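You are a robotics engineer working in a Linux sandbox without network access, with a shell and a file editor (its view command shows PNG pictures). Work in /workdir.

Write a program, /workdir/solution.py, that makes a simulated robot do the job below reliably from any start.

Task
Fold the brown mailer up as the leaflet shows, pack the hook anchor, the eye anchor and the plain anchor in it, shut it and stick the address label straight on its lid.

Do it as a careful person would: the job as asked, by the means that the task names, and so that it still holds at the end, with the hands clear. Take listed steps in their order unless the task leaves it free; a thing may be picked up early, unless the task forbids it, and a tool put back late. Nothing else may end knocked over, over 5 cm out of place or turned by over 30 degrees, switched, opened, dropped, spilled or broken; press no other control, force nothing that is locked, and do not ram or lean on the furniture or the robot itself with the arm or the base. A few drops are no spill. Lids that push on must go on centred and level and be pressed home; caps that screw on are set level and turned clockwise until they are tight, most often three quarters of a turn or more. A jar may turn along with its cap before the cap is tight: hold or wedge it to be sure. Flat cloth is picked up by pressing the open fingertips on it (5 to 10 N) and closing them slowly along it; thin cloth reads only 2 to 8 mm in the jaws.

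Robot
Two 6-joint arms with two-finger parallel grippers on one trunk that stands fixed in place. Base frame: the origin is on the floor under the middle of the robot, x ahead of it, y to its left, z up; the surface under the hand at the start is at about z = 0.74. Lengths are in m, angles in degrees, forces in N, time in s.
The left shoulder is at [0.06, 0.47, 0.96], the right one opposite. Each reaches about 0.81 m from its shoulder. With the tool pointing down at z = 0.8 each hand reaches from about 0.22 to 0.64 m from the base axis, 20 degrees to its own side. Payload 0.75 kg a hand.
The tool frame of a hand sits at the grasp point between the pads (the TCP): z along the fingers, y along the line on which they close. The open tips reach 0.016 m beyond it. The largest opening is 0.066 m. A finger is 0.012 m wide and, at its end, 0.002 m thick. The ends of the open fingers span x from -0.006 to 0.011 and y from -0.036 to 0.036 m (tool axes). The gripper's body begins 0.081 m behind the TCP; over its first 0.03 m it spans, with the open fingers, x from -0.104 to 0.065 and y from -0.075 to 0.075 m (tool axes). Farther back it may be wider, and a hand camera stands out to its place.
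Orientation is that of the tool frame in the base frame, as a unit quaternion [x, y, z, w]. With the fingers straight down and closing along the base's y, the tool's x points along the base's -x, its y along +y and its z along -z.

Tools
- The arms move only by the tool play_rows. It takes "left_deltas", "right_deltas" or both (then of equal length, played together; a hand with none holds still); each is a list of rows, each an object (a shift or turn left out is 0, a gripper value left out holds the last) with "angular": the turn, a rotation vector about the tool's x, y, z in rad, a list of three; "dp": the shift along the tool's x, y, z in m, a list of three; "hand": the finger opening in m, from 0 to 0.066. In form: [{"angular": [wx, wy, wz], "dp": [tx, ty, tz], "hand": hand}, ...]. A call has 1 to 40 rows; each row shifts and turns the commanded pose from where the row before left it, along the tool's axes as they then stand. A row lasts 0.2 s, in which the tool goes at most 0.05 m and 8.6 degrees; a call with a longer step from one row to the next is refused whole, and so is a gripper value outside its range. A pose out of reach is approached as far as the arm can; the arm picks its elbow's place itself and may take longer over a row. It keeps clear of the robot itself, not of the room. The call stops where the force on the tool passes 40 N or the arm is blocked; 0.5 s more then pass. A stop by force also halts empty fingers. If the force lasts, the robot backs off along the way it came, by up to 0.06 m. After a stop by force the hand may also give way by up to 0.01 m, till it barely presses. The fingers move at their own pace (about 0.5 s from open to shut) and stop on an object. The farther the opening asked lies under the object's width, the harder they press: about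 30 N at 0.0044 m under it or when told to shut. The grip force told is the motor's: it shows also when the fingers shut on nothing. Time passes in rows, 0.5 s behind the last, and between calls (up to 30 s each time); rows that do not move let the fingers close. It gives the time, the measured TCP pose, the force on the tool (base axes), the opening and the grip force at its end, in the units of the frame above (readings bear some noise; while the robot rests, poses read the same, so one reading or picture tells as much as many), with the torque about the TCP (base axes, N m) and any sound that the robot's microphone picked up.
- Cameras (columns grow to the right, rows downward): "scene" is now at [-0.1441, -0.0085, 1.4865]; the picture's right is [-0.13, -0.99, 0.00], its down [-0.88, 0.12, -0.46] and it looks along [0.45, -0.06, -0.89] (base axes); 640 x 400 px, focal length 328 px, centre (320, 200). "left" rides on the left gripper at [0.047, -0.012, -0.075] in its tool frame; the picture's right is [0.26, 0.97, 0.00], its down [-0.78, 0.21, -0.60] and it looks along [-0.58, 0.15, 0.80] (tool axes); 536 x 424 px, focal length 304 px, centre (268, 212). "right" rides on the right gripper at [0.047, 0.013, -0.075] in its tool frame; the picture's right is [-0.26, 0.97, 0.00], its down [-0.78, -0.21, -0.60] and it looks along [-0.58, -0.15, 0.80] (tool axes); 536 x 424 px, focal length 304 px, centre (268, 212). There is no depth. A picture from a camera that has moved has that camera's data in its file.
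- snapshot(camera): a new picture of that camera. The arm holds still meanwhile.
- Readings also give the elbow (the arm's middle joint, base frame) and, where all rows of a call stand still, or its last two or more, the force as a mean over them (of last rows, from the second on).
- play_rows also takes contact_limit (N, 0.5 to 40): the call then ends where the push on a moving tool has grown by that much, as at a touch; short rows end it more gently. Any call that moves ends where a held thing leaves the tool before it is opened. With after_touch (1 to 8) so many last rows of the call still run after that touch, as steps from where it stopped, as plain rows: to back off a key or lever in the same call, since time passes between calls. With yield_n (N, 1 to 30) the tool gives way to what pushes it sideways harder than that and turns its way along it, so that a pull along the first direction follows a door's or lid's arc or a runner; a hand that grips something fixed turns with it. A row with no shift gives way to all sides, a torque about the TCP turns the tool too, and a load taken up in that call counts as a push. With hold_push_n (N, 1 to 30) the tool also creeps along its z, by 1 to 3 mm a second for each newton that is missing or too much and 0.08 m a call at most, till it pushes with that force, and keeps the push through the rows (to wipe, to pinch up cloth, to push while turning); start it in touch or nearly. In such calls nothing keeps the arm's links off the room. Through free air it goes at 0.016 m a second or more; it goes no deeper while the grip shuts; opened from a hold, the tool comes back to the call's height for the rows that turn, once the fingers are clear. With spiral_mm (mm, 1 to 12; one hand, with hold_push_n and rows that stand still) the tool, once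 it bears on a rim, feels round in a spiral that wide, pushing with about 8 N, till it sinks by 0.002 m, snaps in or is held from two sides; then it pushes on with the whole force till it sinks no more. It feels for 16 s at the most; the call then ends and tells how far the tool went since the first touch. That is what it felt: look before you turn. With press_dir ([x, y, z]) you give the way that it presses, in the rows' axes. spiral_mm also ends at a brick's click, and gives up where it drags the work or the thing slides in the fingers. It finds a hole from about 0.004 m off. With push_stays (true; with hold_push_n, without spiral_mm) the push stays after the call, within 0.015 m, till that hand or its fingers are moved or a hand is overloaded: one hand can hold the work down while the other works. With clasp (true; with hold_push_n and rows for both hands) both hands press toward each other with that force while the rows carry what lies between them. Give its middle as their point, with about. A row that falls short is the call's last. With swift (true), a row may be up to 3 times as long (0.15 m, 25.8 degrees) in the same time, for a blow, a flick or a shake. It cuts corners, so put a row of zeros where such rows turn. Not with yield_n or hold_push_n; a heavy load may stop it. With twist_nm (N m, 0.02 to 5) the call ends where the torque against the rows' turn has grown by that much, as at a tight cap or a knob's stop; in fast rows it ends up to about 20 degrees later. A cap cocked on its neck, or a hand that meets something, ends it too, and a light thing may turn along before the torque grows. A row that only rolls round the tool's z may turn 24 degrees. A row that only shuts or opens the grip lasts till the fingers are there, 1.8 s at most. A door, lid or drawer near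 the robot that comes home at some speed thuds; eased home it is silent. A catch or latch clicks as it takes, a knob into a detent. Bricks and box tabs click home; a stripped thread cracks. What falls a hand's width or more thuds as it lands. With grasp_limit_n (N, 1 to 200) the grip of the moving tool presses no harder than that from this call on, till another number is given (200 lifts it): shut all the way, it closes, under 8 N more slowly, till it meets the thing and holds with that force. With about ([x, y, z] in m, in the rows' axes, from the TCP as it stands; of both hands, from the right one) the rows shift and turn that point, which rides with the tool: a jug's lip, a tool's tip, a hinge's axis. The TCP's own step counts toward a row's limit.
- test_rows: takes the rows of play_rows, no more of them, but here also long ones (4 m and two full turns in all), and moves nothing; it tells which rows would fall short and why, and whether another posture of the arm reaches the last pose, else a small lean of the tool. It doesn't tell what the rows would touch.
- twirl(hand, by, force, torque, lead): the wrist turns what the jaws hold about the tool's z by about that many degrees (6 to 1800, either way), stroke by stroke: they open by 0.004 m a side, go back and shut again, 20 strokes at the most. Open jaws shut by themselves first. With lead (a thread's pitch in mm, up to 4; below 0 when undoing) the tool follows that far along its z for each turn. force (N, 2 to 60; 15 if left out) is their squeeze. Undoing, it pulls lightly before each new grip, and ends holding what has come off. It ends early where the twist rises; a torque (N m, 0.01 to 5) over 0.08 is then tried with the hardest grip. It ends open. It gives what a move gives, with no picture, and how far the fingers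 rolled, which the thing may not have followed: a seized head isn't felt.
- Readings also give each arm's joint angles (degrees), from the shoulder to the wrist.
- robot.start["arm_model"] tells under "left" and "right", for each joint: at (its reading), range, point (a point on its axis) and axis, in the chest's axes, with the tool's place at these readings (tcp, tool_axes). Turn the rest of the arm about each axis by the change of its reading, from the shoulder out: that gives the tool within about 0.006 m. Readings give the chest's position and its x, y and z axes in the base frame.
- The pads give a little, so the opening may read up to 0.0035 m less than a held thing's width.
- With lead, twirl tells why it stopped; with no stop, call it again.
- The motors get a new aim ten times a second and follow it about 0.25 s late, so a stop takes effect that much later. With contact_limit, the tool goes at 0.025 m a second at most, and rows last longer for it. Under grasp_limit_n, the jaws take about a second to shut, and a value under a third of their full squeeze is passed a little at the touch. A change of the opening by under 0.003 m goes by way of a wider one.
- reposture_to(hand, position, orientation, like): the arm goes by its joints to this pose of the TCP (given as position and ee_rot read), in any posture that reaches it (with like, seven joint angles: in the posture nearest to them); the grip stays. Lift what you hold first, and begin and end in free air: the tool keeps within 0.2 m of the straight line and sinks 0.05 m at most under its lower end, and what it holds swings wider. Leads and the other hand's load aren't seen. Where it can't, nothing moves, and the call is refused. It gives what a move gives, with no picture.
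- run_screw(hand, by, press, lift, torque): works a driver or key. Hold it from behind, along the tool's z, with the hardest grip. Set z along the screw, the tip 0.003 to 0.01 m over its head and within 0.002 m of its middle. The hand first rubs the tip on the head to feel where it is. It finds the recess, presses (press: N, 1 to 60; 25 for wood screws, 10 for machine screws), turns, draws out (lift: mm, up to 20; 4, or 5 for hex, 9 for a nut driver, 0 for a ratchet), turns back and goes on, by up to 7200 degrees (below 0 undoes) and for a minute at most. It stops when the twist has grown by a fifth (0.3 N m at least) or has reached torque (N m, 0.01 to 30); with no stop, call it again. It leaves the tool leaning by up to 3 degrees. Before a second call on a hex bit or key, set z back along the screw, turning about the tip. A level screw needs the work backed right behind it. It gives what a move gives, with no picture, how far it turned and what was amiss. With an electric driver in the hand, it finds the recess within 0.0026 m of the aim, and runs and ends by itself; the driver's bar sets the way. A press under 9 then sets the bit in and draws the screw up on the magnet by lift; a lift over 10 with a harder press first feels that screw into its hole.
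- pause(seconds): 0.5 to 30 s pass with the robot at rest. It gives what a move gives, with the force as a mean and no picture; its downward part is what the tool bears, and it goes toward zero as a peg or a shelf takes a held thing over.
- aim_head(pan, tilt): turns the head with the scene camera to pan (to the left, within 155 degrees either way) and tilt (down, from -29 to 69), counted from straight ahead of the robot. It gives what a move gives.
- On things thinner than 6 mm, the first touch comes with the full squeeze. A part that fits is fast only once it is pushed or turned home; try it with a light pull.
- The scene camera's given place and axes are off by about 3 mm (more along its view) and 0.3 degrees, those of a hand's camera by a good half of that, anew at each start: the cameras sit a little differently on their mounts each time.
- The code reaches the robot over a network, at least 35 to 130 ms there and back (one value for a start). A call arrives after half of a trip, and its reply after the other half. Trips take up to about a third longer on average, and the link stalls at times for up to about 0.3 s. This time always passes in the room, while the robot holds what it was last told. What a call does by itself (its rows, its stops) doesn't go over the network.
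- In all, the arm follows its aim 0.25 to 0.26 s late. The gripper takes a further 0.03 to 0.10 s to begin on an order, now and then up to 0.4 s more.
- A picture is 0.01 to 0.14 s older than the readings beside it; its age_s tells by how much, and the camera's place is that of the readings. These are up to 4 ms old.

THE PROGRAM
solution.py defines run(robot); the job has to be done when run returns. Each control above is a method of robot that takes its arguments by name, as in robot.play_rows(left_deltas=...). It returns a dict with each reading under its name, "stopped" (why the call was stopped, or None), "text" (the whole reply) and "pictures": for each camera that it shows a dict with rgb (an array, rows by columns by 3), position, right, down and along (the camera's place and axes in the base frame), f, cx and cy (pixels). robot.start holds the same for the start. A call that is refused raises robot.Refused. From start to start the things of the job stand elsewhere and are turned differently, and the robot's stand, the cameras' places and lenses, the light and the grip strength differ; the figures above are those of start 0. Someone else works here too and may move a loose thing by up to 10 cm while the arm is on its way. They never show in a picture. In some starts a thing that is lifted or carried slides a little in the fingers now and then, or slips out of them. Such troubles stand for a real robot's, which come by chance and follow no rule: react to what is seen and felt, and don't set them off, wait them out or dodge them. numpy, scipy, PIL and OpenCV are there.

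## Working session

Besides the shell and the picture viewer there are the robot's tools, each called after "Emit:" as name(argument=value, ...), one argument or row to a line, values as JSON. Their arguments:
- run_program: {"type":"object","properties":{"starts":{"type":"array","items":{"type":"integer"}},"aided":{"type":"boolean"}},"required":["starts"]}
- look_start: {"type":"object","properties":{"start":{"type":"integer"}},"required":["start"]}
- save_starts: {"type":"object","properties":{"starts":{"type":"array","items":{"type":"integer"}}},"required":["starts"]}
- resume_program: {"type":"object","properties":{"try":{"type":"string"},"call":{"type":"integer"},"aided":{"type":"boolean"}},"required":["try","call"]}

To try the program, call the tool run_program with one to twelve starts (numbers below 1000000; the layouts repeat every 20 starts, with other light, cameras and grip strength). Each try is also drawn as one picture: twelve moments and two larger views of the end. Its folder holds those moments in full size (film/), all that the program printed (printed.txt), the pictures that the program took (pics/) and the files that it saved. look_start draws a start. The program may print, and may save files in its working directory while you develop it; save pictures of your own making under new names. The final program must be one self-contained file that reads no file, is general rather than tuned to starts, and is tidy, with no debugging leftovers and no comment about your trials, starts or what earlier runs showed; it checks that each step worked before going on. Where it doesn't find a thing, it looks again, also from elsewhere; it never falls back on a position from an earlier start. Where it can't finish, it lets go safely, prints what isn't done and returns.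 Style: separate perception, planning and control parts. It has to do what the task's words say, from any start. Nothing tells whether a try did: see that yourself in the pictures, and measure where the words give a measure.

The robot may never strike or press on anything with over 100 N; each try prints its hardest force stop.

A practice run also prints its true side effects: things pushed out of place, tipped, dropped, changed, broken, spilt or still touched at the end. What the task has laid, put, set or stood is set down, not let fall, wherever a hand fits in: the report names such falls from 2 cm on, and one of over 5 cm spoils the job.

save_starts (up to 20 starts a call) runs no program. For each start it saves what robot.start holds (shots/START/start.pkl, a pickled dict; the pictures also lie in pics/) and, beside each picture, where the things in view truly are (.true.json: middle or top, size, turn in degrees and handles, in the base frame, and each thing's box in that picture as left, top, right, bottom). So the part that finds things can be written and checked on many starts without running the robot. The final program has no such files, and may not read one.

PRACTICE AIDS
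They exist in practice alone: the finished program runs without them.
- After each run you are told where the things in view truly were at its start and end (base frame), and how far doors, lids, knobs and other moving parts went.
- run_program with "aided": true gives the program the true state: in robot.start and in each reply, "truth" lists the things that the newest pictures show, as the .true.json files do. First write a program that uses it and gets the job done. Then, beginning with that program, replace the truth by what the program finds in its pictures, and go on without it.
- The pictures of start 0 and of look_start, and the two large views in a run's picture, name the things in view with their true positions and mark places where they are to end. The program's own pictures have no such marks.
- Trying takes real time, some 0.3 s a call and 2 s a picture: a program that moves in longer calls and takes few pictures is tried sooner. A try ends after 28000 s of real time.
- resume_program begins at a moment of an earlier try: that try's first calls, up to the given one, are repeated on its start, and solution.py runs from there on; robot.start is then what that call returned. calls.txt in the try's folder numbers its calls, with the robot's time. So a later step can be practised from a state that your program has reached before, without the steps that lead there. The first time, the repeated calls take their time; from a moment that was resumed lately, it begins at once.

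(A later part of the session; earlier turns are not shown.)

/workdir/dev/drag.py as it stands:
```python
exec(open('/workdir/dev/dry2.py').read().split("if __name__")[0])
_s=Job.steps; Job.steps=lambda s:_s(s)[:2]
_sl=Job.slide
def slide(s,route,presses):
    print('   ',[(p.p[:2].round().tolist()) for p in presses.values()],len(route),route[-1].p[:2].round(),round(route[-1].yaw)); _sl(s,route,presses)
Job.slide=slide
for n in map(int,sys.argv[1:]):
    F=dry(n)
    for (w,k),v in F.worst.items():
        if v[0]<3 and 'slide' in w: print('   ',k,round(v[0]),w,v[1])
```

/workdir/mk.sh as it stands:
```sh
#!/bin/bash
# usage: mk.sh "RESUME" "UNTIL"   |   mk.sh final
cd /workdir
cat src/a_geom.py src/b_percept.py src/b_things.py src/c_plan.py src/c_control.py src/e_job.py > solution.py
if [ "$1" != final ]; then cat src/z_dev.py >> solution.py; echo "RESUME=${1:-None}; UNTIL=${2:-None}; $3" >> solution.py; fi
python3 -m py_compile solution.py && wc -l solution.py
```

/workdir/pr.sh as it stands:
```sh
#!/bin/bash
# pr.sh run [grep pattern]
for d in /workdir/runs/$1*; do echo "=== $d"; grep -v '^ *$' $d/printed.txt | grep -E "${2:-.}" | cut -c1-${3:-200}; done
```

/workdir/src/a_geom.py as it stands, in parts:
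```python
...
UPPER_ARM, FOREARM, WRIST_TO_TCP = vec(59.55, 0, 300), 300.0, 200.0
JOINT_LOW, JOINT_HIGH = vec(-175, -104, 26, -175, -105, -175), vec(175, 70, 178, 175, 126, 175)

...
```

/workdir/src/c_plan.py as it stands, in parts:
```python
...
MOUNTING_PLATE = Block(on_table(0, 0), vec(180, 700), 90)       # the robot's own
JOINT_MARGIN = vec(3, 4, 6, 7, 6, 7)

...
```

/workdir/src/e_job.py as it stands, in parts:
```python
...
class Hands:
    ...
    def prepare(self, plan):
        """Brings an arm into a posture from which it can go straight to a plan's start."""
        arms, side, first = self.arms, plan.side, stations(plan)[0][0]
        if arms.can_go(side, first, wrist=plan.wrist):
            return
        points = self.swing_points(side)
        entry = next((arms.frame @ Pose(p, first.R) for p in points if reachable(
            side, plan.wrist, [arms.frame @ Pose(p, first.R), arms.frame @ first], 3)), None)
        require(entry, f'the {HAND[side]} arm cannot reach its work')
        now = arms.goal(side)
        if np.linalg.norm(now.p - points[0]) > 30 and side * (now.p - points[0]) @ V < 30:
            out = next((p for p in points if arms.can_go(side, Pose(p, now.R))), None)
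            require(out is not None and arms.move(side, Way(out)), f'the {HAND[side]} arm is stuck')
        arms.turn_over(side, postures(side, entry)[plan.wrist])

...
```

```bash
cd /workdir; sed -i 's/vec(-175, -104, 26, -175, -105, -175)/vec(-175, -104, 14, -175, -105, -175)/' src/a_geom.py; sed -i 's/JOINT_MARGIN = vec(3, 4, 6, 7, 6, 7)/JOINT_MARGIN = vec(3, 4, 18, 7, 6, 7)/' src/c_plan.py; sed -i 's/arms.frame @ first\], 3)), None)/arms.frame @ first], JOINT_MARGIN - 3)), None)/' src/e_job.py; grep -n "JOINT_MARGIN" src/*; export OMP_NUM_THREADS=1; timeout 200 python3 dev/drag.py 3 4; ./mk.sh None None
```

```text
src/c_plan.py:392:JOINT_MARGIN = vec(3, 4, 18, 7, 6, 7)
src/c_plan.py:406:def reachable(side, wrist, poses, margin=JOINT_MARGIN):
src/c_plan.py:487:                and allowed(postures(side, Pose(p, upright)).get(1), JOINT_MARGIN))
src/e_job.py:114:            side, plan.wrist, [arms.frame @ Pose(p, first.R), arms.frame @ first], JOINT_MARGIN - 3)), None)
    [[82.0, 120.0], [0.0, -135.0]] 10 [340.  -9.] 10
3 time 89 calls 29 pics 17 repostures 0 raise the fr(340,-9,10)
    [[170.0, 40.0], [0.0, -190.0]] 4 [328.  15.] 10
4 time 84 calls 28 pics 17 repostures 0 raise the fr(328,15,10)
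2161 solution.py
```

Emit:
run_program(
  starts=[10,19,3,7],
  aided=true,
)

```text
start 10: the program ran to its end; ended at 414 s after 144 calls; force stops 0; side effects: none; picture: runs/057_start10/film.png
truly, at the start (base frame, m): brown mailer middle [0.461, -0.001, 0.741], turned 125.0 degrees; hook anchor middle [0.344, -0.371, 0.755], turned -88.0 degrees; brown mailer inside top [0.458, -0.004, 0.743], turned 125.0 degrees; eye anchor middle [0.409, -0.369, 0.755], turned -88.0 degrees; plain anchor middle [0.475, -0.348, 0.756], turned -88.0 degrees; address label middle [0.428, 0.286, 0.815], turned -109.0 degrees; orange sample tray middle [0.409, -0.365, 0.748], turned -88.0 degrees; blue shorts middle [0.532, -0.559, 0.772]; brown mailer right back ear middle [0.323, 0.049, 0.741], turned to 0.0 degrees (shut 90.0, open 0.0); brown mailer right lid wing middle [0.259, -0.01, 0.741], turned to 0.0 degrees (shut 90.0, open 0.0); brown mailer right outer wall middle [0.388, 0.103, 0.741], turned to -0.0 degrees (shut 90.0, open 0.0); brown mailer right wall top middle [0.37, 0.13, 0.741], turned to 0.0 degrees (shut 90.0, open 0.0); brown mailer right inner wall middle [0.352, 0.156, 0.741], turned to 0.0 degrees (shut 90.0, open 0.0); brown mailer back wall middle [0.391, -0.05, 0.741], turned to -0.0 degrees (shut 90.0, open 0.0); brown mailer lid middle [0.322, -0.098, 0.741], turned to -0.0 degrees (shut 90.0, open 0.0); brown mailer left lid wing middle [0.383, -0.187, 0.741], turned to 0.0 degrees (shut 90.0, open 0.0)
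truly, at the end (base frame, m): brown mailer middle [0.331, 0.007, 0.794], turned -100.0 degrees; hook anchor middle [0.344, -0.371, 0.755], turned -88.0 degrees; brown mailer inside top [0.334, 0.007, 0.791], turned -100.0 degrees; eye anchor middle [0.409, -0.369, 0.755], turned -88.0 degrees; plain anchor middle [0.475, -0.348, 0.756], turned -88.0 degrees; address label middle [0.428, 0.286, 0.815], turned -109.0 degrees; orange sample tray middle [0.409, -0.365, 0.748], turned -88.0 degrees; teal t-shirt middle [0.527, 0.469, 0.777]; label feeder middle [0.468, 0.272, 0.777], turned -109.0 degrees; brown mailer right inner wall middle [0.298, -0.182, 0.794], turned to -0.0 degrees (shut 90.0, open 0.0); brown mailer left inner wall middle [0.366, 0.196, 0.794], turned to 0.2 degrees (shut 90.0, open 0.0); brown mailer left front ear middle [0.349, 0.125, 0.867], turned to -12.9 degrees (shut 90.0, open 0.0); brown mailer right front ear middle [0.309, -0.111, 0.863], turned to -3.0 degrees (shut 90.0, open 0.0); brown mailer right wall top middle [0.304, -0.15, 0.794], turned to 0.1 degrees (shut 90.0, open 0.0); brown mailer left wall top middle [0.36, 0.164, 0.794], turned to 0.2 degrees (shut 90.0, open 0.0); blue shorts middle [0.532, -0.559, 0.772]
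truly, parts that move: brown mailer right back ear turns from 90 (shut) to 0 (open) degrees: 0 at the start, -22.9 to 43.6 on the way, -0.4 at the end; brown mailer right lid wing turns from 90 (shut) to 0 (open) degrees: 0 at the start, -1.4 to 0.3 on the way, -0.4 at the end; brown mailer right outer wall turns from 90 (shut) to 0 (open) degrees: -0 at the start, -0 to 1 on the way, 0.3 at the end; brown mailer right wall top turns from 90 (shut) to 0 (open) degrees: 0 at the start, 0 to 0.2 on the way, 0.1 at the end; brown mailer right inner wall turns from 90 (shut) to 0 (open) degrees: 0 at the start, 0 to 0 on the way, -0 at the end; brown mailer back wall turns from 90 (shut) to 0 (open) degrees: -0 at the start, -0.1 to 82.3 on the way, 66.7 at the end; brown mailer lid turns from 90 (shut) to 0 (open) degrees: -0 at the start, -0.4 to 0.4 on the way, -0.4 at the end; brown mailer left lid wing turns from 90 (shut) to 0 (open) degrees: 0 at the start, 0 to 0.3 on the way, 0.3 at the end
(331,7,-10) TILT66 4s
Trying to raise the back wall: the mailer, the tray or the label is not to be seen.
144   hover _run_module_as_main:203 l(332,421,1009) e(2.4,0.5,9.2) F(2,-1,1) w65.8 r(328,-418,1003) e(-2.5,1.7,2.7) F(2,2,-1) w65.7



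                                                                                                                                                                                                                                                                                                                                                                                                                                                                                                                                                                                                                                                                                                                                                                                                                                                                                                                                                                                                                                                                                                                                                                                                                                                                                                                                                                                                                                                                                                                                                                                                                                                                                                                                                                                                                                                                                                                                                                                                                                                                                                                                                                                                                                                                                        
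END 144 step 2/17 t=414 ['raise the back wall x2 FAILED']

start 19: the program ran to its end; ended at 596 s after 213 calls; force stops 0; side effects: none; picture: runs/057_start19/film.png
truly, at the start (base frame, m): brown mailer middle [0.255, -0.074, 0.741], turned -95.0 degrees; hook anchor middle [0.346, -0.319, 0.755], turned -90.0 degrees; brown mailer inside top [0.259, -0.074, 0.743], turned -95.0 degrees; eye anchor middle [0.411, -0.319, 0.755], turned -90.0 degrees; plain anchor middle [0.477, -0.3, 0.756], turned -90.0 degrees; address label middle [0.43, 0.26, 0.815], turned -91.0 degrees; brown mailer left back ear middle [0.349, 0.038, 0.741], turned to 0.0 degrees (shut 90.0, open 0.0); brown mailer left outer wall middle [0.266, 0.053, 0.741], turned to -0.0 degrees (shut 90.0, open 0.0); brown mailer left wall top middle [0.269, 0.086, 0.741], turned to 0.0 degrees (shut 90.0, open 0.0); brown mailer left lid wing middle [0.434, 0.019, 0.741], turned to 0.0 degrees (shut 90.0, open 0.0); brown mailer left inner wall middle [0.272, 0.117, 0.741], turned to 0.0 degrees (shut 90.0, open 0.0); brown mailer back wall middle [0.34, -0.081, 0.741], turned to -0.0 degrees (shut 90.0, open 0.0); brown mailer lid middle [0.424, -0.089, 0.741], turned to -0.0 degrees (shut 90.0, open 0.0); brown mailer tuck flap middle [0.503, -0.096, 0.741], turned to -0.0 degrees (shut 90.0, open 0.0); label feeder middle [0.473, 0.26, 0.777], turned -91.0 degrees; orange sample tray middle [0.41, -0.315, 0.748], turned -90.0 degrees
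truly, at the end (base frame, m): brown mailer middle [0.333, 0.072, 0.741], turned -80.0 degrees; hook anchor middle [0.35, -0.315, 0.755], turned -92.0 degrees; brown mailer inside top [0.337, 0.073, 0.743], turned -80.0 degrees; eye anchor middle [0.415, -0.317, 0.755], turned -92.0 degrees; plain anchor middle [0.481, -0.301, 0.756], turned -92.0 degrees; address label middle [0.43, 0.26, 0.815], turned -91.0 degrees; brown mailer left lid wing middle [0.398, 0.194, 0.852], turned to 1.1 degrees (shut 90.0, open 0.0); orange sample tray middle [0.414, -0.313, 0.748], turned -92.0 degrees; brown mailer left inner wall middle [0.3, 0.261, 0.742], turned to 0.0 degrees (shut 90.0, open 0.0); label feeder middle [0.473, 0.26, 0.777], turned -91.0 degrees; teal t-shirt middle [0.527, 0.519, 0.777]; blue shorts middle [0.532, -0.509, 0.772]; brown mailer left back ear middle [0.375, 0.201, 0.768], turned to -1.0 degrees (shut 90.0, open 0.0); brown mailer left wall top middle [0.306, 0.23, 0.742], turned to 0.4 degrees (shut 90.0, open 0.0); brown mailer left outer wall middle [0.311, 0.198, 0.742], turned to 0.2 degrees (shut 90.0, open 0.0); brown mailer left front ear middle [0.249, 0.179, 0.769], turned to -12.9 degrees (shut 90.0, open 0.0)
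truly, parts that move: brown mailer left back ear turns from 90 (shut) to 0 (open) degrees: 0 at the start, -1.1 to 1.4 on the way, -1 at the end; brown mailer left outer wall turns from 90 (shut) to 0 (open) degrees: -0 at the start, -0.8 to 0.8 on the way, 0.2 at the end; brown mailer left wall top turns from 90 (shut) to 0 (open) degrees: 0 at the start, -0.2 to 0.4 on the way, 0.4 at the end; brown mailer left lid wing turns from 90 (shut) to 0 (open) degrees: 0 at the start, 0 to 1.2 on the way, 1.1 at the end; brown mailer left inner wall turns from 90 (shut) to 0 (open) degrees: 0 at the start, 0 to 0.5 on the way, 0 at the end; brown mailer back wall turns from 90 (shut) to 0 (open) degrees: -0 at the start, -0.1 to 78.5 on the way, 75.5 at the end; brown mailer lid turns from 90 (shut) to 0 (open) degrees: -0 at the start, -0.2 to -0 on the way, -0.1 at the end; brown mailer tuck flap turns from 90 (shut) to 0 (open) degrees: -0 at the start, -0 to -0 on the way, -0 at the end
/76 Ri23/29
Trying to fold the ears in on the right: the mailer does not look as expected.
212   hover _run_module_as_main:203 l(329,413,1001) e(-1.0,-6.9,1.1) F(-7,1,-4) w65.6 r(330,-421,1003) e(-0.4,-1.0,3.1) F(-1,2,-6) w66.2



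                                                                                                                                                                                                                                                                                                                                                                                                                                                                                                                                                                                                                                                                                                                                                                                                                                                                                                                                                                                                                                                                                                                                                                                                                                                                                                                                                                                                                                                                                                                                                                                                                                                                                                                                                                                                                                                                                                                                                                                                                                                                                                                                                                                                                                                                                        
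END 213 step 3/17 t=596 ['fold the ears in on the right x3 FAILED']

start 3: the program ran to its end; ended at 488 s after 175 calls; force stops 0; side effects: none; picture: runs/057_start3/film.png
truly, at the start (base frame, m): brown mailer middle [0.285, -0.124, 0.741], turned -71.0 degrees; hook anchor middle [0.452, -0.336, 0.755], turned -99.0 degrees; brown mailer inside top [0.289, -0.122, 0.743], turned -71.0 degrees; eye anchor middle [0.517, -0.345, 0.755], turned -99.0 degrees; plain anchor middle [0.585, -0.337, 0.756], turned -99.0 degrees; address label middle [0.383, 0.292, 0.815], turned -90.0 degrees; brown mailer left back ear middle [0.325, 0.017, 0.741], turned to 0.0 degrees (shut 90.0, open 0.0); brown mailer left lid wing middle [0.41, 0.035, 0.741], turned to 0.0 degrees (shut 90.0, open 0.0); brown mailer back wall middle [0.366, -0.095, 0.741], turned to -0.0 degrees (shut 90.0, open 0.0); brown mailer left outer wall middle [0.243, -0.003, 0.741], turned to -0.0 degrees (shut 90.0, open 0.0); brown mailer lid middle [0.445, -0.068, 0.741], turned to -0.0 degrees (shut 90.0, open 0.0); brown mailer left wall top middle [0.232, 0.027, 0.741], turned to 0.0 degrees (shut 90.0, open 0.0); brown mailer left inner wall middle [0.222, 0.057, 0.741], turned to 0.0 degrees (shut 90.0, open 0.0); orange sample tray middle [0.517, -0.342, 0.748], turned -99.0 degrees; brown mailer tuck flap middle [0.521, -0.042, 0.741], turned to -0.0 degrees (shut 90.0, open 0.0); brown mailer right inner wall middle [0.348, -0.305, 0.741], turned to 0.0 degrees (shut 90.0, open 0.0)
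truly, at the end (base frame, m): brown mailer middle [0.394, 0.008, 0.741], turned -95.0 degrees; hook anchor middle [0.452, -0.336, 0.755], turned -99.0 degrees; brown mailer inside top [0.398, 0.008, 0.743], turned -95.0 degrees; eye anchor middle [0.517, -0.345, 0.755], turned -99.0 degrees; plain anchor middle [0.585, -0.337, 0.756], turned -99.0 degrees; address label middle [0.383, 0.292, 0.815], turned -90.0 degrees; label feeder middle [0.426, 0.293, 0.777], turned -90.0 degrees; teal t-shirt middle [0.527, 0.469, 0.777]; orange sample tray middle [0.517, -0.342, 0.748], turned -99.0 degrees; blue shorts middle [0.532, -0.559, 0.772]; brown mailer right inner wall middle [0.378, -0.18, 0.755], turned to 25.9 degrees (shut 90.0, open 0.0); brown mailer left inner wall middle [0.41, 0.199, 0.742], turned to 0.1 degrees (shut 90.0, open 0.0); brown mailer right lid wing middle [0.464, -0.107, 0.853], turned to 0.2 degrees (shut 90.0, open 0.0); brown mailer left front ear middle [0.34, 0.132, 0.769], turned to -14.2 degrees (shut 90.0, open 0.0); brown mailer left lid wing middle [0.482, 0.109, 0.853], turned to 0.3 degrees (shut 90.0, open 0.0); brown mailer left wall top middle [0.408, 0.167, 0.742], turned to 0.2 degrees (shut 90.0, open 0.0)
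truly, parts that move: brown mailer left back ear turns from 90 (shut) to 0 (open) degrees: 0 at the start, -9.1 to 0.3 on the way, -6.6 at the end; brown mailer left lid wing turns from 90 (shut) to 0 (open) degrees: 0 at the start, 0 to 0.3 on the way, 0.3 at the end; brown mailer back wall turns from 90 (shut) to 0 (open) degrees: -0 at the start, -0.1 to 79.7 on the way, 78.5 at the end; brown mailer left outer wall turns from 90 (shut) to 0 (open) degrees: -0 at the start, -2.3 to 0.6 on the way, 0.2 at the end; brown mailer lid turns from 90 (shut) to 0 (open) degrees: -0 at the start, -0 to 0.1 on the way, -0 at the end; brown mailer left wall top turns from 90 (shut) to 0 (open) degrees: 0 at the start, -0.2 to 0.5 on the way, 0.2 at the end; brown mailer left inner wall turns from 90 (shut) to 0 (open) degrees: 0 at the start, 0 to 1.3 on the way, 0.1 at the end; brown mailer tuck flap turns from 90 (shut) to 0 (open) degrees: -0 at the start, -0 to -0 on the way, -0 at the end
.0
164 right NO 0.42/101 err(1.0,-0.1,-0.3,0.8) at(395,8,-5) B85/79 Ri23/26
164 right NO 0.42/107 err(1.0,-0.1,-0.3,0.8) at(395,8,-5) B85/79 Ri23/26
Trying to fold the ears in on the right: the mailer does not look as expected.



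                                                                                                                                                                                                                                                                                                                                                                                                                                                                                                                                                                                                                                                                                                                                                                                                                                                                                                                                                                                                                                                                                                                                                                                                                                                                                                                                                                                                                                                                                                                                                                                                                                                                                                                                                                                                                                                                                                                                                                                                                                                                                                                                                                                                                                                                                        
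END 175 step 3/17 t=488 ['fold the ears in on the right x3 FAILED']

start 7: the program ran to its end; ended at 207 s after 81 calls; force stops 1, the hardest at 40 N; side effects: none; picture: runs/057_start7/film.png
truly, at the start (base frame, m): brown mailer middle [0.323, -0.001, 0.741], turned -104.0 degrees; hook anchor middle [0.396, -0.319, 0.755], turned -90.0 degrees; brown mailer inside top [0.327, -0.002, 0.743], turned -104.0 degrees; eye anchor middle [0.461, -0.319, 0.755], turned -90.0 degrees; plain anchor middle [0.527, -0.3, 0.756], turned -90.0 degrees; address label middle [0.49, 0.299, 0.815], turned -118.0 degrees; brown mailer left outer wall middle [0.353, 0.123, 0.741], turned to -0.0 degrees (shut 90.0, open 0.0); brown mailer left wall top middle [0.361, 0.155, 0.741], turned to 0.0 degrees (shut 90.0, open 0.0); brown mailer left back ear middle [0.433, 0.096, 0.741], turned to 0.0 degrees (shut 90.0, open 0.0); brown mailer left front ear middle [0.269, 0.136, 0.741], turned to -0.0 degrees (shut 90.0, open 0.0); brown mailer left inner wall middle [0.368, 0.185, 0.741], turned to 0.0 degrees (shut 90.0, open 0.0); brown mailer back wall middle [0.406, -0.021, 0.741], turned to -0.0 degrees (shut 90.0, open 0.0); brown mailer front wall middle [0.24, 0.019, 0.741], turned to 0.0 degrees (shut 90.0, open 0.0); brown mailer left lid wing middle [0.514, 0.064, 0.741], turned to 0.0 degrees (shut 90.0, open 0.0); brown mailer lid middle [0.487, -0.041, 0.741], turned to -0.0 degrees (shut 90.0, open 0.0); brown mailer right outer wall middle [0.292, -0.125, 0.741], turned to -0.0 degrees (shut 90.0, open 0.0)
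truly, at the end (base frame, m): brown mailer middle [0.342, 0.022, 0.742], turned -84.0 degrees; hook anchor middle [0.396, -0.319, 0.755], turned -90.0 degrees; brown mailer inside top [0.346, 0.022, 0.743], turned -84.0 degrees; eye anchor middle [0.461, -0.319, 0.755], turned -90.0 degrees; plain anchor middle [0.527, -0.3, 0.756], turned -90.0 degrees; address label middle [0.49, 0.299, 0.815], turned -118.0 degrees; orange sample tray middle [0.46, -0.315, 0.748], turned -90.0 degrees; label feeder middle [0.528, 0.279, 0.777], turned -118.0 degrees; brown mailer left inner wall middle [0.32, 0.212, 0.742], turned to -0.0 degrees (shut 90.0, open 0.0); teal t-shirt middle [0.577, 0.519, 0.777]; blue shorts middle [0.582, -0.509, 0.772]; brown mailer left wall top middle [0.324, 0.181, 0.742], turned to 0.3 degrees (shut 90.0, open 0.0); brown mailer right inner wall middle [0.363, -0.169, 0.742], turned to 0.1 degrees (shut 90.0, open 0.0); brown mailer left front ear middle [0.264, 0.133, 0.769], turned to -15.5 degrees (shut 90.0, open 0.0); brown mailer left outer wall middle [0.327, 0.148, 0.742], turned to 0.0 degrees (shut 90.0, open 0.0); brown mailer left back ear middle [0.412, 0.15, 0.742], turned to 1.2 degrees (shut 90.0, open 0.0)
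truly, parts that move: brown mailer left outer wall turns from 90 (shut) to 0 (open) degrees: -0 at the start, -0 to 0.6 on the way, 0 at the end; brown mailer left wall top turns from 90 (shut) to 0 (open) degrees: 0 at the start, 0 to 0.4 on the way, 0.3 at the end; brown mailer left back ear turns from 90 (shut) to 0 (open) degrees: 0 at the start, 0 to 1.4 on the way, 1.2 at the end; brown mailer left front ear turns from 90 (shut) to 0 (open) degrees: -0 at the start, -32.3 to 0.1 on the way, -15.5 at the end; brown mailer left inner wall turns from 90 (shut) to 0 (open) degrees: 0 at the start, 0 to 0 on the way, -0 at the end; brown mailer back wall turns from 90 (shut) to 0 (open) degrees: -0 at the start, -0 to 0.8 on the way, -0 at the end; brown mailer front wall turns from 90 (shut) to 0 (open) degrees: 0 at the start, 0 to 147.9 on the way, 86.8 at the end; brown mailer left lid wing turns from 90 (shut) to 0 (open) degrees: 0 at the start, 0 to 1.2 on the way, 1.2 at the end
338,21,6) F0/87 lfe0/-16 rfe13/-2
Trying to raise the front wall: the mailer does not look as expected.
81   hover _run_module_as_main:203 l(325,423,1004) e(-4.8,3.4,4.1) F(2,-0,-0) w65.9 r(332,-423,1004) e(2.0,-2.6,4.2) F(-0,1,-5) w66.0



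                                                                                                                                                                                                                                                                                                                                                                                                                                                                                                                                                                                                                                                                                                                                                                                                                                                                                                                                                                                                                                                                                                                                                                                                                                                                                                                                                                                                                                                                                                                                                                                                                                                                                                                                                                                                                                                                                                                                                                                                                                                                                                                                                                                                                                                                                        
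END 81 step 1/17 t=207 ['raise the front wall x3 FAILED']
```

```bash
cd /workdir; for f in runs/057*; do stat -c '%y %n' $f/printed.txt; done; ./pr.sh 057_start7 . 190 | tail -n +11
```

```text
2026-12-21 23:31:16.796137471 +0000 runs/057_start10/printed.txt
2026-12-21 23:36:09.356147553 +0000 runs/057_start19/printed.txt
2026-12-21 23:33:01.244141070 +0000 runs/057_start3/printed.txt
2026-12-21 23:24:12.316122841 +0000 runs/057_start7/printed.txt
14 search ok 0.78/113 err(-7.1,0.4,-1.4,0.4) at(323,-1,-14) 5s
16 left ok 0.73/101 err(-7.4,0.4,-1.4,0.3) at(323,-1,-14)
17 right ok 0.72/124 err(-7.9,0.6,-0.8,0.4) at(323,-1,-14)
18   near raise_wall:1857 l(-2,135,15) e(-2.2,-0.1,0.1) F(0,-2,3) w0.0 r(-3,-137,15) e(-2.6,-2.1,-0.2) F(1,3,3) w0.1
19   work raise_wall:1857 l(-36,157,4) e(0.8,1.3,0.6) F(-4,2,9) w0.0 r(57,-100,4) e(7.4,0.5,0.8) F(2,-2,6) w0.1
22 search ok 0.77/115 err(-7.3,2.8,-0.8,-0.2) at(336,23,3) 4s
24 left ok 0.72/116 err(-7.9,2.2,-0.5,-0.1) at(336,23,3)
25 right ok 0.73/119 err(-8.0,2.2,-0.5,-0.1) at(336,23,3)
26   near raise_wall:1857 l(-2,135,13) e(-2.3,0.0,-1.6) F(1,-0,3) w0.0 r(1,-134,15) e(1.5,0.6,-0.2) F(1,1,3) w0.0
27   work raise_wall:1857 l(-6,138,3) e(-1.3,0.8,0.4) F(-2,1,7) w0.0 r(8,-132,3) e(3.2,0.9,0.2) F(-3,-4,5) w0.0
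30 search ok 0.79/117 err(-7.2,3.3,-0.5,0.3) at(337,25,5) 5s
32 right ok 0.78/143 err(-7.3,2.8,-0.7,0.3) at(337,25,5)
33   near raise_wall:1858 r(-80,-117,9) e(0.3,0.5,-0.8) F(-1,1,4) w66.1
35   work raise_wall:1858 r(-79,-111,17) e(0.5,1.6,-0.7) F(3,-1,20) w58.1
37 right ok 0.71/152 err(-10.9,1.8,-0.4,1.8) at(341,28,3) rfe11/14
40 left ok 0.73/127 err(-9.0,1.3,-0.1,1.3) at(341,28,3) rfe11/14
41   near raise_wall:1861 l(29,31,21) e(4.0,0.8,0.7) F(-5,4,5) w0.0
42   work raise_wall:1861 l(24,29,4) e(-0.9,-0.6,-0.9) F(-2,-2,13) w0.0
44 right ok 0.62/130 err(-9.1,1.1,-0.3,1.2) at(341,29,3)
45   near raise_wall:1862 r(-76,-145,20) e(0.9,2.3,0.8) F(-3,-3,6) w35.8
46   work raise_wall:1862 r(-77,-111,21) e(-1.7,-0.1,-2.2) F(-1,2,-10) w3.0
47   near raise_wall:1864 r(-76,-110,26) e(-13.2,4.6,-1.4) F(-1,7,-2) w7.3
48   work raise_wall:1870 r(-47,-120,21) e(-7.9,-4.4,0.2) F(-16,-11,9) w3.1
  !! 50 stopped in row 14 (left hand): the force on the tool passed its limit at 40 N (the readings are from after the stop); the commande []
Trying to raise the front wall: a hand was stopped on its way.
60 search ok 0.75/114 err(-6.4,3.6,-0.3,-0.3) at(341,35,3) lfe0/-16 4s
61   hover raise_wall:1857 l(160,44,75) e(-9.8,3.6,-18.3) F(-13,13,1) w65.6 r(-6,-197,85) e(-6.1,-6.8,-8.4) F(-6,-7,1) w64.1
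62 left ok 0.70/68 err(-6.6,2.7,-0.4,-0.1) at(341,35,3) rfe13/-2
63 right ok 0.68/66 err(-6.9,2.4,-0.3,-0.1) at(341,35,3) rfe13/-2
64   near raise_wall:1857 l(165,39,7) e(-4.9,-1.3,-8.1) F(1,-2,3) w0.1 r(-2,-193,10) e(-2.3,-3.5,-5.1) F(-1,0,3) w0.3
65   work raise_wall:1857 l(159,37,3) e(-2.8,0.5,-0.1) F(-11,9,8) w0.1 r(1,-206,3) e(1.1,-6.0,0.1) F(-5,-7,9) w0.3
68 search ok 0.74/115 err(-5.8,2.7,-0.3,0.1) at(335,22,5) lfe0/-16 4s
70 right NO 0.48/140 err(-5.8,2.7,-0.3,0.1) at(335,22,5) F0/86 lfe0/-16 rfe13/-2
70 right NO 0.48/141 err(-5.8,2.7,-0.3,0.1) at(335,22,5) F0/86 lfe0/-16 rfe13/-2
Trying to raise the front wall: the mailer does not look as expected.
74   hover park:1751 l(326,423,1004) e(-4.2,3.1,4.0) F(3,-1,1) w65.9 r(330,-423,1004) e(0.2,-2.5,3.9) F(1,2,-5) w66.0
75 search ok 0.74/116 err(-5.9,3.1,-0.3,-0.1) at(338,21,6) lfe0/-16 4s
77 right NO 0.46/139 err(-5.9,3.1,-0.3,-0.1) at(338,21,6) F0/87 lfe0/-16 rfe13/-2
77 right NO 0.47/137 err(-5.9,3.1,-0.3,-0.1) at(338,21,6) F0/87 lfe0/-16 rfe13/-2
Trying to raise the front wall: the mailer does not look as expected.
81   hover _run_module_as_main:203 l(325,423,1004) e(-4.8,3.4,4.1) F(2,-0,-0) w65.9 r(332,-423,1004) e(2.0,-2.6,4.2) F(-0,1,-5) w66.0
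END 81 step 1/17 t=207 ['raise the front wall x3 FAILED']
```

```bash
cd /workdir; ./pr.sh 057_start10 . 190 | tail -n +11 | grep -v "park:"
```

```text
## 12 raise the front wall t=32
14 search ok 0.83/133 err(0.3,4.0,0.2,-0.1) at(461,-1,-145) 5s
16 left ok 0.77/59 err(0.0,4.4,0.3,-0.4) at(461,-1,-145)
17 right ok 0.68/101 err(0.6,4.7,-0.1,-0.4) at(461,-1,-145)
18   near raise_wall:1857 l(-82,-118,13) e(-0.2,2.2,-2.1) F(2,-2,3) w0.0 r(82,122,13) e(-0.2,2.4,-2.2) F(-2,0,3) w0.0
19   work raise_wall:1857 l(83,-209,4) e(6.2,1.9,1.1) F(3,2,6) w0.0 r(186,63,3) e(-1.7,5.9,-0.3) F(4,1,4) w0.0
21   hover raise_wall:1857 l(331,424,1005) e(0.8,4.1,4.6) F(0,-1,-5) w65.9 r(330,-416,1007) e(-0.4,4.0,6.8) F(-1,1,-5) w66.1
22 search ok 0.79/94 err(1.4,3.7,-0.1,-0.5) at(337,-11,-134) 5s
23   hover raise_wall:1857 l(-82,-38,99) e(2.5,1.6,5.6) F(-3,-12,0) w65.9 r(81,120,94) e(-0.9,-0.1,1.3) F(11,1,1) w66.1
24 left ok 0.71/51 err(1.8,3.6,-0.0,-0.4) at(337,-11,-134)
25 right ok 0.64/98 err(1.6,3.6,-0.1,-0.4) at(337,-11,-134)
26   near raise_wall:1857 l(-85,-40,13) e(-0.4,0.2,-2.2) F(-1,-2,3) w0.1 r(82,121,18) e(-0.4,1.1,3.0) F(-1,-1,2) w0.0
27   work raise_wall:1857 l(-49,-136,4) e(3.6,-1.9,1.0) F(3,2,8) w0.1 r(-11,97,4) e(-4.6,4.4,0.5) F(10,0,9) w0.0
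30 search ok 0.81/84 err(2.5,2.9,-0.1,0.3) at(312,25,-103) 5s
32 left ok 0.70/80 err(2.3,2.3,-0.0,0.5) at(312,25,-103)
33 right ok 0.72/85 err(2.4,2.2,-0.2,0.5) at(312,25,-103)
34   near raise_wall:1857 l(-83,121,14) e(-0.6,0.6,-1.3) F(1,1,2) w0.0 r(172,40,14) e(2.1,0.5,-1.1) F(-2,1,3) w0.0
36   work raise_wall:1857 l(-130,-42,4) e(4.0,-1.2,1.3) F(3,-1,6) w0.0 r(42,161,4) e(-1.1,4.7,0.8) F(-3,3,7) w0.0
39 search ok 0.80/98 err(4.1,-1.2,-0.2,0.6) at(304,40,-54) 4s
41 left ok 0.67/70 err(3.7,-0.5,-0.2,0.3) at(304,40,-54)
42 right ok 0.72/112 err(3.4,-0.1,-0.2,0.3) at(304,40,-54)
43   near raise_wall:1857 l(-1,190,15) e(-1.2,-0.3,0.3) F(2,-1,3) w0.0 r(90,-40,14) e(4.6,-0.2,-1.3) F(-2,2,2) w0.0
45   work raise_wall:1857 l(-114,103,1) e(0.3,-3.1,-1.6) F(5,-2,2) w0.0 r(133,62,4) e(6.5,2.9,0.5) F(5,-14,6) w0.0
47   hover raise_wall:1857 l(331,425,1000) e(0.8,5.4,-0.4) F(0,-1,-6) w65.9 r(327,-417,1006) e(-3.2,2.8,5.8) F(7,2,3) w65.9
48 search ok 0.82/111 err(3.1,-1.7,-0.2,0.2) at(335,15,-32) 5s
49   hover raise_wall:1857 l(3,135,94) e(2.5,0.4,0.8) F(-11,3,0) w65.9 r(77,-116,97) e(-4.9,3.5,3.7) F(-2,-11,1) w65.9
50 left ok 0.66/93 err(3.0,-1.6,-0.2,0.2) at(335,15,-32)
51 right ok 0.71/116 err(2.8,-1.6,-0.3,0.2) at(335,15,-32)
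52   near raise_wall:1857 l(-2,134,13) e(-1.8,-1.3,-1.7) F(2,-0,3) w0.1 r(81,-119,14) e(-0.8,1.4,-1.3) F(-0,3,3) w0.0
53   work raise_wall:1857 l(-76,96,4) e(-2.5,-6.1,1.4) F(-1,-3,6) w0.1 r(158,-55,4) e(12.4,-1.9,0.5) F(-1,-10,7) w0.0
56 search ok 0.82/128 err(2.6,-2.3,-0.3,0.0) at(339,3,0) 4s
58 right ok 0.71/152 err(2.6,-2.5,-0.4,-0.1) at(339,3,0)
59   near raise_wall:1858 r(-78,-119,10) e(1.6,-1.4,0.0) F(1,1,3) w65.7
61   work raise_wall:1858 r(-79,-113,17) e(1.4,-0.1,-0.4) F(-2,-8,22) w58.6
63 right ok 0.70/151 err(1.6,-3.4,-0.4,-0.2) at(340,4,0) rfe12/15
64   hover raise_wall:1860 r(-71,-150,104) e(5.4,-2.7,0.1) F(1,2,3) w35.6
66 left ok 0.71/130 err(1.5,-2.7,-0.7,-0.1) at(340,4,0) rfe12/15
67   near raise_wall:1861 l(28,30,21) e(3.5,0.2,1.1) F(-6,6,4) w0.0
68   work raise_wall:1861 l(25,31,5) e(-0.1,1.4,-0.2) F(0,-3,18) w0.0
70 right ok 0.56/143 err(2.3,-3.5,-1.0,-0.2) at(339,5,0)
71   near raise_wall:1862 r(-74,-148,19) e(3.0,-0.5,0.6) F(-4,-3,5) w35.6
72   work raise_wall:1862 r(-76,-110,21) e(-1.2,1.6,-2.5) F(-2,3,-10) w2.6
73   near raise_wall:1864 r(-71,-111,25) e(-8.4,3.4,-2.6) F(2,9,-1) w7.6
74   work raise_wall:1870 r(-51,-118,21) e(-12.0,-3.2,0.3) F(-16,-12,9) w4.0
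78 right ok 0.68/92 err(1.4,-5.3,-1.0,-0.2) at(340,7,0) F85/86 lfe-10/-13? rfe-3/-3
79 left ok 0.66/97 err(1.7,-5.1,-1.1,-0.3) at(340,7,0) lfe-10/-13?
## 79 raise the back wall t=240
81 search ok 0.80/128 err(3.3,-2.4,-1.1,-0.4) at(340,7,0) lfe-12/-13 4s
83   hover raise_wall:1857 l(-15,138,86) e(-2.8,2.9,-6.8) F(-5,7,2) w65.5 r(-16,-138,88) e(-4.0,-3.3,-4.8) F(-6,-8,1) w66.2
84 left ok 0.71/83 err(2.6,-3.5,-0.6,-0.2) at(340,7,0) lfe-14/-13
85 right ok 0.73/82 err(2.4,-3.3,-0.5,-0.3) at(340,7,0)
86   near raise_wall:1857 l(-17,137,13) e(-4.5,1.9,-1.7) F(1,-1,2) w0.0 r(-14,-139,10) e(-2.3,-3.9,-5.2) F(-1,1,2) w0.0
87   work raise_wall:1857 l(-30,129,4) e(-3.3,-3.8,0.7) F(-2,-1,8) w0.0 r(1,-139,3) e(3.1,-2.8,0.5) F(2,1,3) w0.0
91   hover raise_wall:1857 l(329,421,1003) e(-1.5,0.8,2.8) F(1,-2,-5) w64.2 r(325,-414,1005) e(-4.5,5.8,5.4) F(-0,1,-4) w64.3
92 search ok 0.81/129 err(2.4,-2.2,-0.5,-0.3) at(337,2,5) 4s
93   hover raise_wall:1858 r(75,-114,21) e(-4.7,3.6,1.9) F(0,1,3) w64.3
94 right ok 0.67/129 err(2.1,-2.7,-0.6,-0.4) at(337,2,5)
95   near raise_wall:1858 r(85,-124,11) e(4.6,-6.2,1.3) F(2,1,2) w64.3
97   work raise_wall:1858 r(79,-112,16) e(-1.2,1.0,-1.6) F(-5,-12,21) w57.0
99 right ok 0.62/96 err(-0.9,-8.0,-0.6,1.5) at(340,8,3) rbe10/13
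102   hover raise_wall:1860 r(66,-143,95) e(-8.3,4.4,-8.0) F(-10,-4,2) w35.9
104 left ok 0.63/129 err(-0.9,-7.9,-0.3,1.5) at(340,8,3)
105   near raise_wall:1861 l(7,22,20) e(1.7,1.8,0.3) F(1,-1,4) w0.0
106   work raise_wall:1861 l(0,18,5) e(-4.6,-2.0,0.4) F(-3,2,21) w0.0
108 right ok 0.63/141 err(-0.6,-6.2,-0.5,0.3) at(340,8,4)
109   near raise_wall:1862 r(75,-146,16) e(-0.0,1.5,-1.9) F(3,2,2) w35.9
110   work raise_wall:1862 r(75,-114,23) e(1.8,-1.7,-1.3) F(-10,-2,2) w3.7
111   near raise_wall:1864 r(66,-119,23) e(0.3,-2.1,-1.3) F(11,7,-10) w5.1
114   near raise_wall:1869 l(-21,205,20) e(-1.0,0.6,-0.4) F(2,-1,3) w0.0
115   work raise_wall:1869 l(-19,202,4) e(0.6,-1.6,-0.6) F(-1,0,10) w0.0
116   work raise_wall:1870 r(41,-122,23) e(1.4,-6.3,1.7) F(8,3,-5) w5.1
120 right NO 0.54/139 err(0.5,-5.3,-0.5,0.3) at(339,7,4) rbe0/-2? lw0/0 rw0/0
120 right NO 0.54/136 err(0.5,-5.3,-0.5,0.3) at(339,7,4) rbe0/-2? lw0/0 rw0/0
Trying to raise the back wall: the mailer does not look as expected.
130 search ok 0.86/134 err(2.5,-2.0,-0.5,-0.5) at(339,7,4) lw-1/0 rw0/0 5s
131   hover raise_wall:1858 r(76,-126,12) e(-3.6,-7.6,-7.3) F(2,0,4) w65.7
132 right NO 0.29/52 err(-25.4,-6.8,-0.5,3.5) at(367,12,0) TILT66 B83/66 rbe-2/-0
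132 right NO 0.35/38 err(-25.4,-6.8,-0.5,3.5) at(367,12,0) TILT66 B83/66 rbe-2/-0
Trying to raise the back wall: the mailer does not look as expected.
137 search NO 0.35/122 err(10.8,0.1,-0.5,13.5) at(331,7,-10) TILT66 4s
139 search NO 0.34/129 err(10.8,0.1,-0.5,13.5) at(331,7,-10) TILT66 5s
141 search NO 0.44/126 err(10.8,0.1,-0.5,13.5) at(331,7,-10) TILT66 4s
143 search NO 0.36/127 err(10.8,0.1,-0.5,13.5) at(331,7,-10) TILT66 4s
Trying to raise the back wall: the mailer, the tray or the label is not to be seen.
144   hover _run_module_as_main:203 l(332,421,1009) e(2.4,0.5,9.2) F(2,-1,1) w65.8 r(328,-418,1003) e(-2.5,1.7,2.7) F(2,2,-1) w65.7
END 144 step 2/17 t=414 ['raise the back wall x2 FAILED']
```

```bash
cd /workdir; ./pr.sh 057_start19 . 190 | tail -n +11 | grep -v "park:" | grep -v "hover.*l(3[23].,4"
```

```text
14 search ok 0.68/100 err(-3.3,0.7,-0.6,-0.8) at(255,-74,-5) 5s
16 left ok 0.67/112 err(-3.0,0.3,-0.3,-1.1) at(255,-74,-5)
17 right ok 0.71/111 err(-3.1,0.3,-0.1,-1.1) at(255,-74,-5)
18   near raise_wall:1857 l(83,122,15) e(1.4,1.9,0.0) F(2,-3,3) w0.3 r(82,-122,15) e(0.5,-1.9,0.1) F(1,3,2) w0.0
19   work raise_wall:1857 l(128,243,5) e(5.6,1.8,1.6) F(1,2,5) w0.3 r(176,5,4) e(7.4,-1.1,1.4) F(4,1,9) w0.0
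22 search ok 0.77/127 err(-0.7,0.2,-0.1,-0.5) at(332,19,4) 5s
24 right ok 0.78/143 err(-0.9,0.8,-0.2,-0.6) at(332,19,4)
25   near raise_wall:1858 r(-81,-117,8) e(-0.6,0.7,-1.0) F(-5,-5,3) w65.6
27   work raise_wall:1858 r(-77,-112,18) e(2.6,0.3,0.4) F(-2,-13,22) w57.6
29 right ok 0.73/147 err(-3.0,1.3,-0.2,-0.0) at(334,19,3) rfe11/14
32 left ok 0.71/129 err(-2.7,0.4,0.1,-0.3) at(334,19,3) rfe11/14
33   near raise_wall:1861 l(29,30,20) e(3.6,0.4,0.1) F(-6,5,4) w0.0
34   work raise_wall:1861 l(24,30,5) e(-1.3,-0.3,0.4) F(-0,-4,16) w0.0
36 right ok 0.66/133 err(-3.0,0.4,0.4,-0.5) at(334,20,3) rfe11/14
37   near raise_wall:1862 r(-75,-146,20) e(1.9,1.3,1.2) F(-3,-3,6) w36.3
38   work raise_wall:1862 r(-76,-111,21) e(-0.7,0.1,-2.4) F(-1,1,-9) w3.0
39   near raise_wall:1864 r(-73,-111,25) e(-10.6,3.7,-2.7) F(-1,6,0) w8.4
40   work raise_wall:1870 r(-50,-120,19) e(-10.6,-5.2,-1.7) F(-15,-14,10) w4.0
44 right ok 0.72/99 err(-6.0,-2.3,0.3,0.5) at(337,23,2) F86/86 lfe-10/-13? rfe-3/-2
45 left ok 0.56/78 err(-5.1,-2.4,0.2,0.4) at(337,23,2) lfe-10/-13?
## 45 raise the back wall t=130
47 search ok 0.79/124 err(-0.2,0.6,0.2,-0.8) at(337,23,2) lfe-12/-13 4s
49   hover raise_wall:1857 l(-13,134,92) e(-1.0,-0.6,-0.7) F(-5,8,1) w65.8 r(-17,-140,81) e(-4.6,-5.3,-11.5) F(-6,-9,2) w65.8
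50 left ok 0.72/86 err(-3.2,-1.2,1.1,-0.1) at(337,23,2) lfe-14/-13
51 right ok 0.77/84 err(-3.1,-1.4,1.2,-0.0) at(337,23,2)
52   near raise_wall:1857 l(-13,135,15) e(-0.7,-0.3,-0.4) F(2,-1,3) w0.1 r(-13,-139,11) e(-1.1,-4.2,-3.6) F(1,2,3) w0.2
53   work raise_wall:1857 l(-26,140,4) e(-0.8,-0.0,1.4) F(0,1,6) w0.1 r(-12,-129,3) e(-1.6,0.9,0.3) F(-4,-5,8) w0.2
58 search ok 0.79/124 err(-1.9,-0.0,1.2,-1.1) at(332,28,5) 4s
60 right ok 0.74/126 err(-1.8,-0.5,1.2,-1.0) at(332,28,5)
61   near raise_wall:1858 r(83,-120,9) e(3.0,-1.9,-0.2) F(-7,-7,2) w64.1
63   work raise_wall:1858 r(79,-112,16) e(-0.7,0.6,-1.5) F(1,-7,21) w58.1
65 right ok 0.66/97 err(-4.7,-2.8,1.3,0.8) at(335,31,3) rbe10/12
70 left ok 0.68/131 err(-4.2,-1.9,1.4,0.5) at(335,31,3)
71   near raise_wall:1861 l(6,22,20) e(1.0,2.4,-0.1) F(1,-3,3) w0.0
72   work raise_wall:1861 l(5,19,6) e(-0.1,-1.1,0.8) F(0,-3,14) w0.0
74 right ok 0.70/144 err(-4.3,-1.7,1.5,0.3) at(335,32,3)
75   near raise_wall:1862 r(74,-148,17) e(-0.5,-0.6,-0.9) F(2,1,4) w36.0
76   work raise_wall:1862 r(79,-113,23) e(5.9,-0.8,-0.9) F(-8,-2,2) w3.9
77   near raise_wall:1864 r(72,-118,24) e(5.7,-0.8,0.0) F(10,7,-5) w5.9
80   near raise_wall:1869 l(-22,202,22) e(-1.6,-2.4,1.6) F(3,-1,4) w0.0
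81   work raise_wall:1869 l(-20,204,5) e(-0.0,-0.4,-0.1) F(-3,1,13) w0.0
82   work raise_wall:1870 r(49,-118,24) e(9.1,-2.9,2.7) F(5,1,-2) w4.7
86 right NO 0.53/110 err(-6.4,-1.4,1.5,-1.7) at(337,32,5) rbe0/-0? lw0/1 rw0/0
86 right ok 0.64/115 err(-2.8,-0.3,1.6,-0.2) at(337,32,5) rbe-0/-0 lw0/1 rw-0/0
87 left ok 0.60/86 err(-2.7,-0.8,1.5,-0.2) at(337,32,5) lw1/1
## 87 fold the ears in on the right t=243
91 search ok 0.83/120 err(-0.8,0.2,1.6,-1.2) at(337,32,5) lw1/1 4s
94 left ok 0.74/87 err(-2.2,-0.8,1.8,-0.5) at(337,32,5) lw1/1
95 right ok 0.75/85 err(-2.5,-0.6,1.9,-0.5) at(337,32,5) lw1/1
96   near fold_ears:1885 l(-13,136,15) e(-1.0,0.8,-0.3) F(3,0,4) w0.0 r(-14,-136,15) e(-1.6,-0.5,0.1) F(2,1,3) w0.1
97   work fold_ears:1885 l(-21,167,4) e(3.0,1.1,1.5) F(3,-4,8) w0.0 r(2,-101,3) e(-0.2,1.4,0.1) F(-2,-3,5) w0.1
102 search ok 0.68/119 err(1.9,0.8,1.9,-0.9) at(337,62,9) lw-0/1 5s
105 right ok 0.72/100 err(0.2,0.1,2.0,-0.8) at(337,62,9) B83/78
106   near fold_ears:1886 r(-5,-188,9) e(1.4,0.1,-0.2) F(2,1,4) w65.9
108   work fold_ears:1886 r(-8,-179,20) e(-2.3,1.5,-2.6) F(-0,-9,24) w60.7
110 right ok 0.66/94 err(-4.7,-0.2,2.0,0.9) at(342,63,7) B83/78 Ri12/11
112 left ok 0.66/102 err(-4.4,-0.1,2.0,0.8) at(342,63,7) B83/78 Ri14/11
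113   near fold_ears:1887 l(-12,36,20) e(1.0,0.7,0.4) F(0,-2,5) w0.0
114   work fold_ears:1887 l(-15,35,5) e(-1.8,-0.1,0.1) F(0,-2,13) w0.0
118 right NO 0.45/107 err(-4.5,-1.1,2.0,0.8) at(342,64,7) B83/78 Ri14/11
118 right NO 0.48/105 err(-4.5,-1.1,2.0,0.8) at(342,64,7) B83/78 Ri14/11
Trying to fold the ears in on the right: the mailer does not look as expected.
128 search ok 0.68/119 err(0.2,-0.9,2.0,-0.5) at(343,66,7) 4s
131 left ok 0.73/83 err(-1.7,-1.2,2.3,0.1) at(343,66,7)
132 right ok 0.77/85 err(-1.8,-1.0,2.2,-0.0) at(343,66,7)
133   near fold_ears:1885 l(-12,135,15) e(-0.2,-0.0,0.0) F(3,-1,4) w0.0 r(-13,-137,15) e(-0.8,-1.7,0.2) F(1,1,3) w0.0
134   work fold_ears:1885 l(-27,134,4) e(0.1,-0.4,1.1) F(-1,1,7) w0.0 r(-18,-135,2) e(-4.8,0.7,-0.8) F(1,4,7) w0.0
139 search ok 0.69/119 err(0.0,-0.0,2.3,-0.6) at(335,64,9) lw-3/1 5s
142 right ok 0.67/103 err(-0.8,-0.5,2.3,-0.6) at(335,64,9) B83/78 Ri14/11
143   near fold_ears:1886 r(-5,-188,9) e(0.6,0.1,-0.1) F(2,1,4) w65.6
145   work fold_ears:1886 r(-8,-180,18) e(-2.3,0.0,-4.7) F(4,-6,22) w56.2
147 right ok 0.72/94 err(-0.1,-1.7,2.3,-0.8) at(334,65,9) B83/77 Ri15/21
149 left ok 0.64/104 err(-0.5,-1.2,2.2,-0.6) at(334,65,9) B83/77 lw-3/1
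150   near fold_ears:1887 l(-13,34,20) e(0.0,-0.5,-0.1) F(2,-1,4) w0.0
151   work fold_ears:1887 l(-13,36,5) e(0.2,1.3,-0.5) F(-1,1,13) w0.0
155 right NO 0.45/96 err(-0.5,-1.2,2.2,-0.6) at(334,65,9) B83/77
155 right NO 0.51/92 err(-0.5,-1.2,2.2,-0.6) at(334,65,9) B83/77
Trying to fold the ears in on the right: the mailer does not look as expected.
165 search ok 0.67/118 err(-0.4,-0.9,2.3,-1.1) at(333,68,9) lw-4/1 4s
168 left ok 0.73/83 err(-0.5,-1.2,2.3,-1.0) at(333,68,9) lw-4/1
169 right ok 0.77/78 err(-0.3,-1.3,2.4,-0.9) at(333,68,9) lw-4/1
170   near fold_ears:1885 l(-11,136,15) e(0.6,1.3,0.4) F(2,-2,3) w0.0 r(-11,-137,14) e(1.1,-2.4,-1.2) F(0,3,3) w0.2
171   work fold_ears:1885 l(-22,128,4) e(-4.7,-4.2,0.9) F(-4,2,8) w0.0 r(-0,-146,2) e(7.4,-7.5,-1.3) F(6,2,5) w0.2
176 search ok 0.66/120 err(0.2,-0.3,2.4,-0.4) at(336,60,12) T-4/-0 lw-4/1 5s
179 left ok 0.73/80 err(-0.2,-0.4,2.4,-0.4) at(336,60,12) lw-4/1
180 right ok 0.75/81 err(-0.4,-0.5,2.4,-0.5) at(336,60,12) lw-4/1
181   near fold_ears:1885 l(-14,135,14) e(-2.0,-0.1,-0.6) F(1,-2,3) w0.1 r(-12,-135,14) e(-0.1,-0.3,-0.9) F(3,0,4) w0.0
182   work fold_ears:1885 l(-7,143,4) e(3.3,3.1,0.7) F(-0,4,8) w0.1 r(-25,-124,2) e(-7.9,6.1,-1.2) F(-6,-2,5) w0.0
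187 search ok 0.64/121 err(-0.7,-1.1,2.4,-0.7) at(333,67,10) lw-4/1 4s
190 right ok 0.77/100 err(-1.1,-1.0,2.4,-0.8) at(333,67,10) B83/76
191   near fold_ears:1886 r(-5,-188,10) e(0.6,-0.0,0.7) F(2,1,3) w66.0
  !! 192 stopped in row 27 (right hand): the held thing left the tool; the commanded pose is now the measured one []
193   work fold_ears:1886 r(-6,-181,17) e(-0.1,-1.0,-4.8) F(8,-0,21) w53.5
195 right ok 0.75/88 err(-1.6,-3.9,2.4,-0.7) at(333,70,10) B83/76 Ri23/29
196   hover fold_ears:1887 l(-11,39,90) e(1.9,3.7,-5.3) F(-4,8,2) w63.6
197 left ok 0.63/103 err(-1.8,-3.3,2.6,-0.5) at(333,70,10) B83/76 Ri23/29 lw-4/1
198   near fold_ears:1887 l(-8,37,18) e(4.7,2.4,-2.2) F(0,-3,4) w0.0
199   work fold_ears:1887 l(-14,36,4) e(-1.5,1.3,-0.7) F(-2,4,15) w0.0
203 right NO 0.47/98 err(-1.8,-3.3,2.6,-0.5) at(333,70,10) B83/76 Ri23/29
203 right NO 0.51/93 err(-1.8,-3.3,2.6,-0.5) at(333,70,10) B83/76 Ri23/29
Trying to fold the ears in on the right: the mailer does not look as expected.
END 213 step 3/17 t=596 ['fold the ears in on the right x3 FAILED']
```

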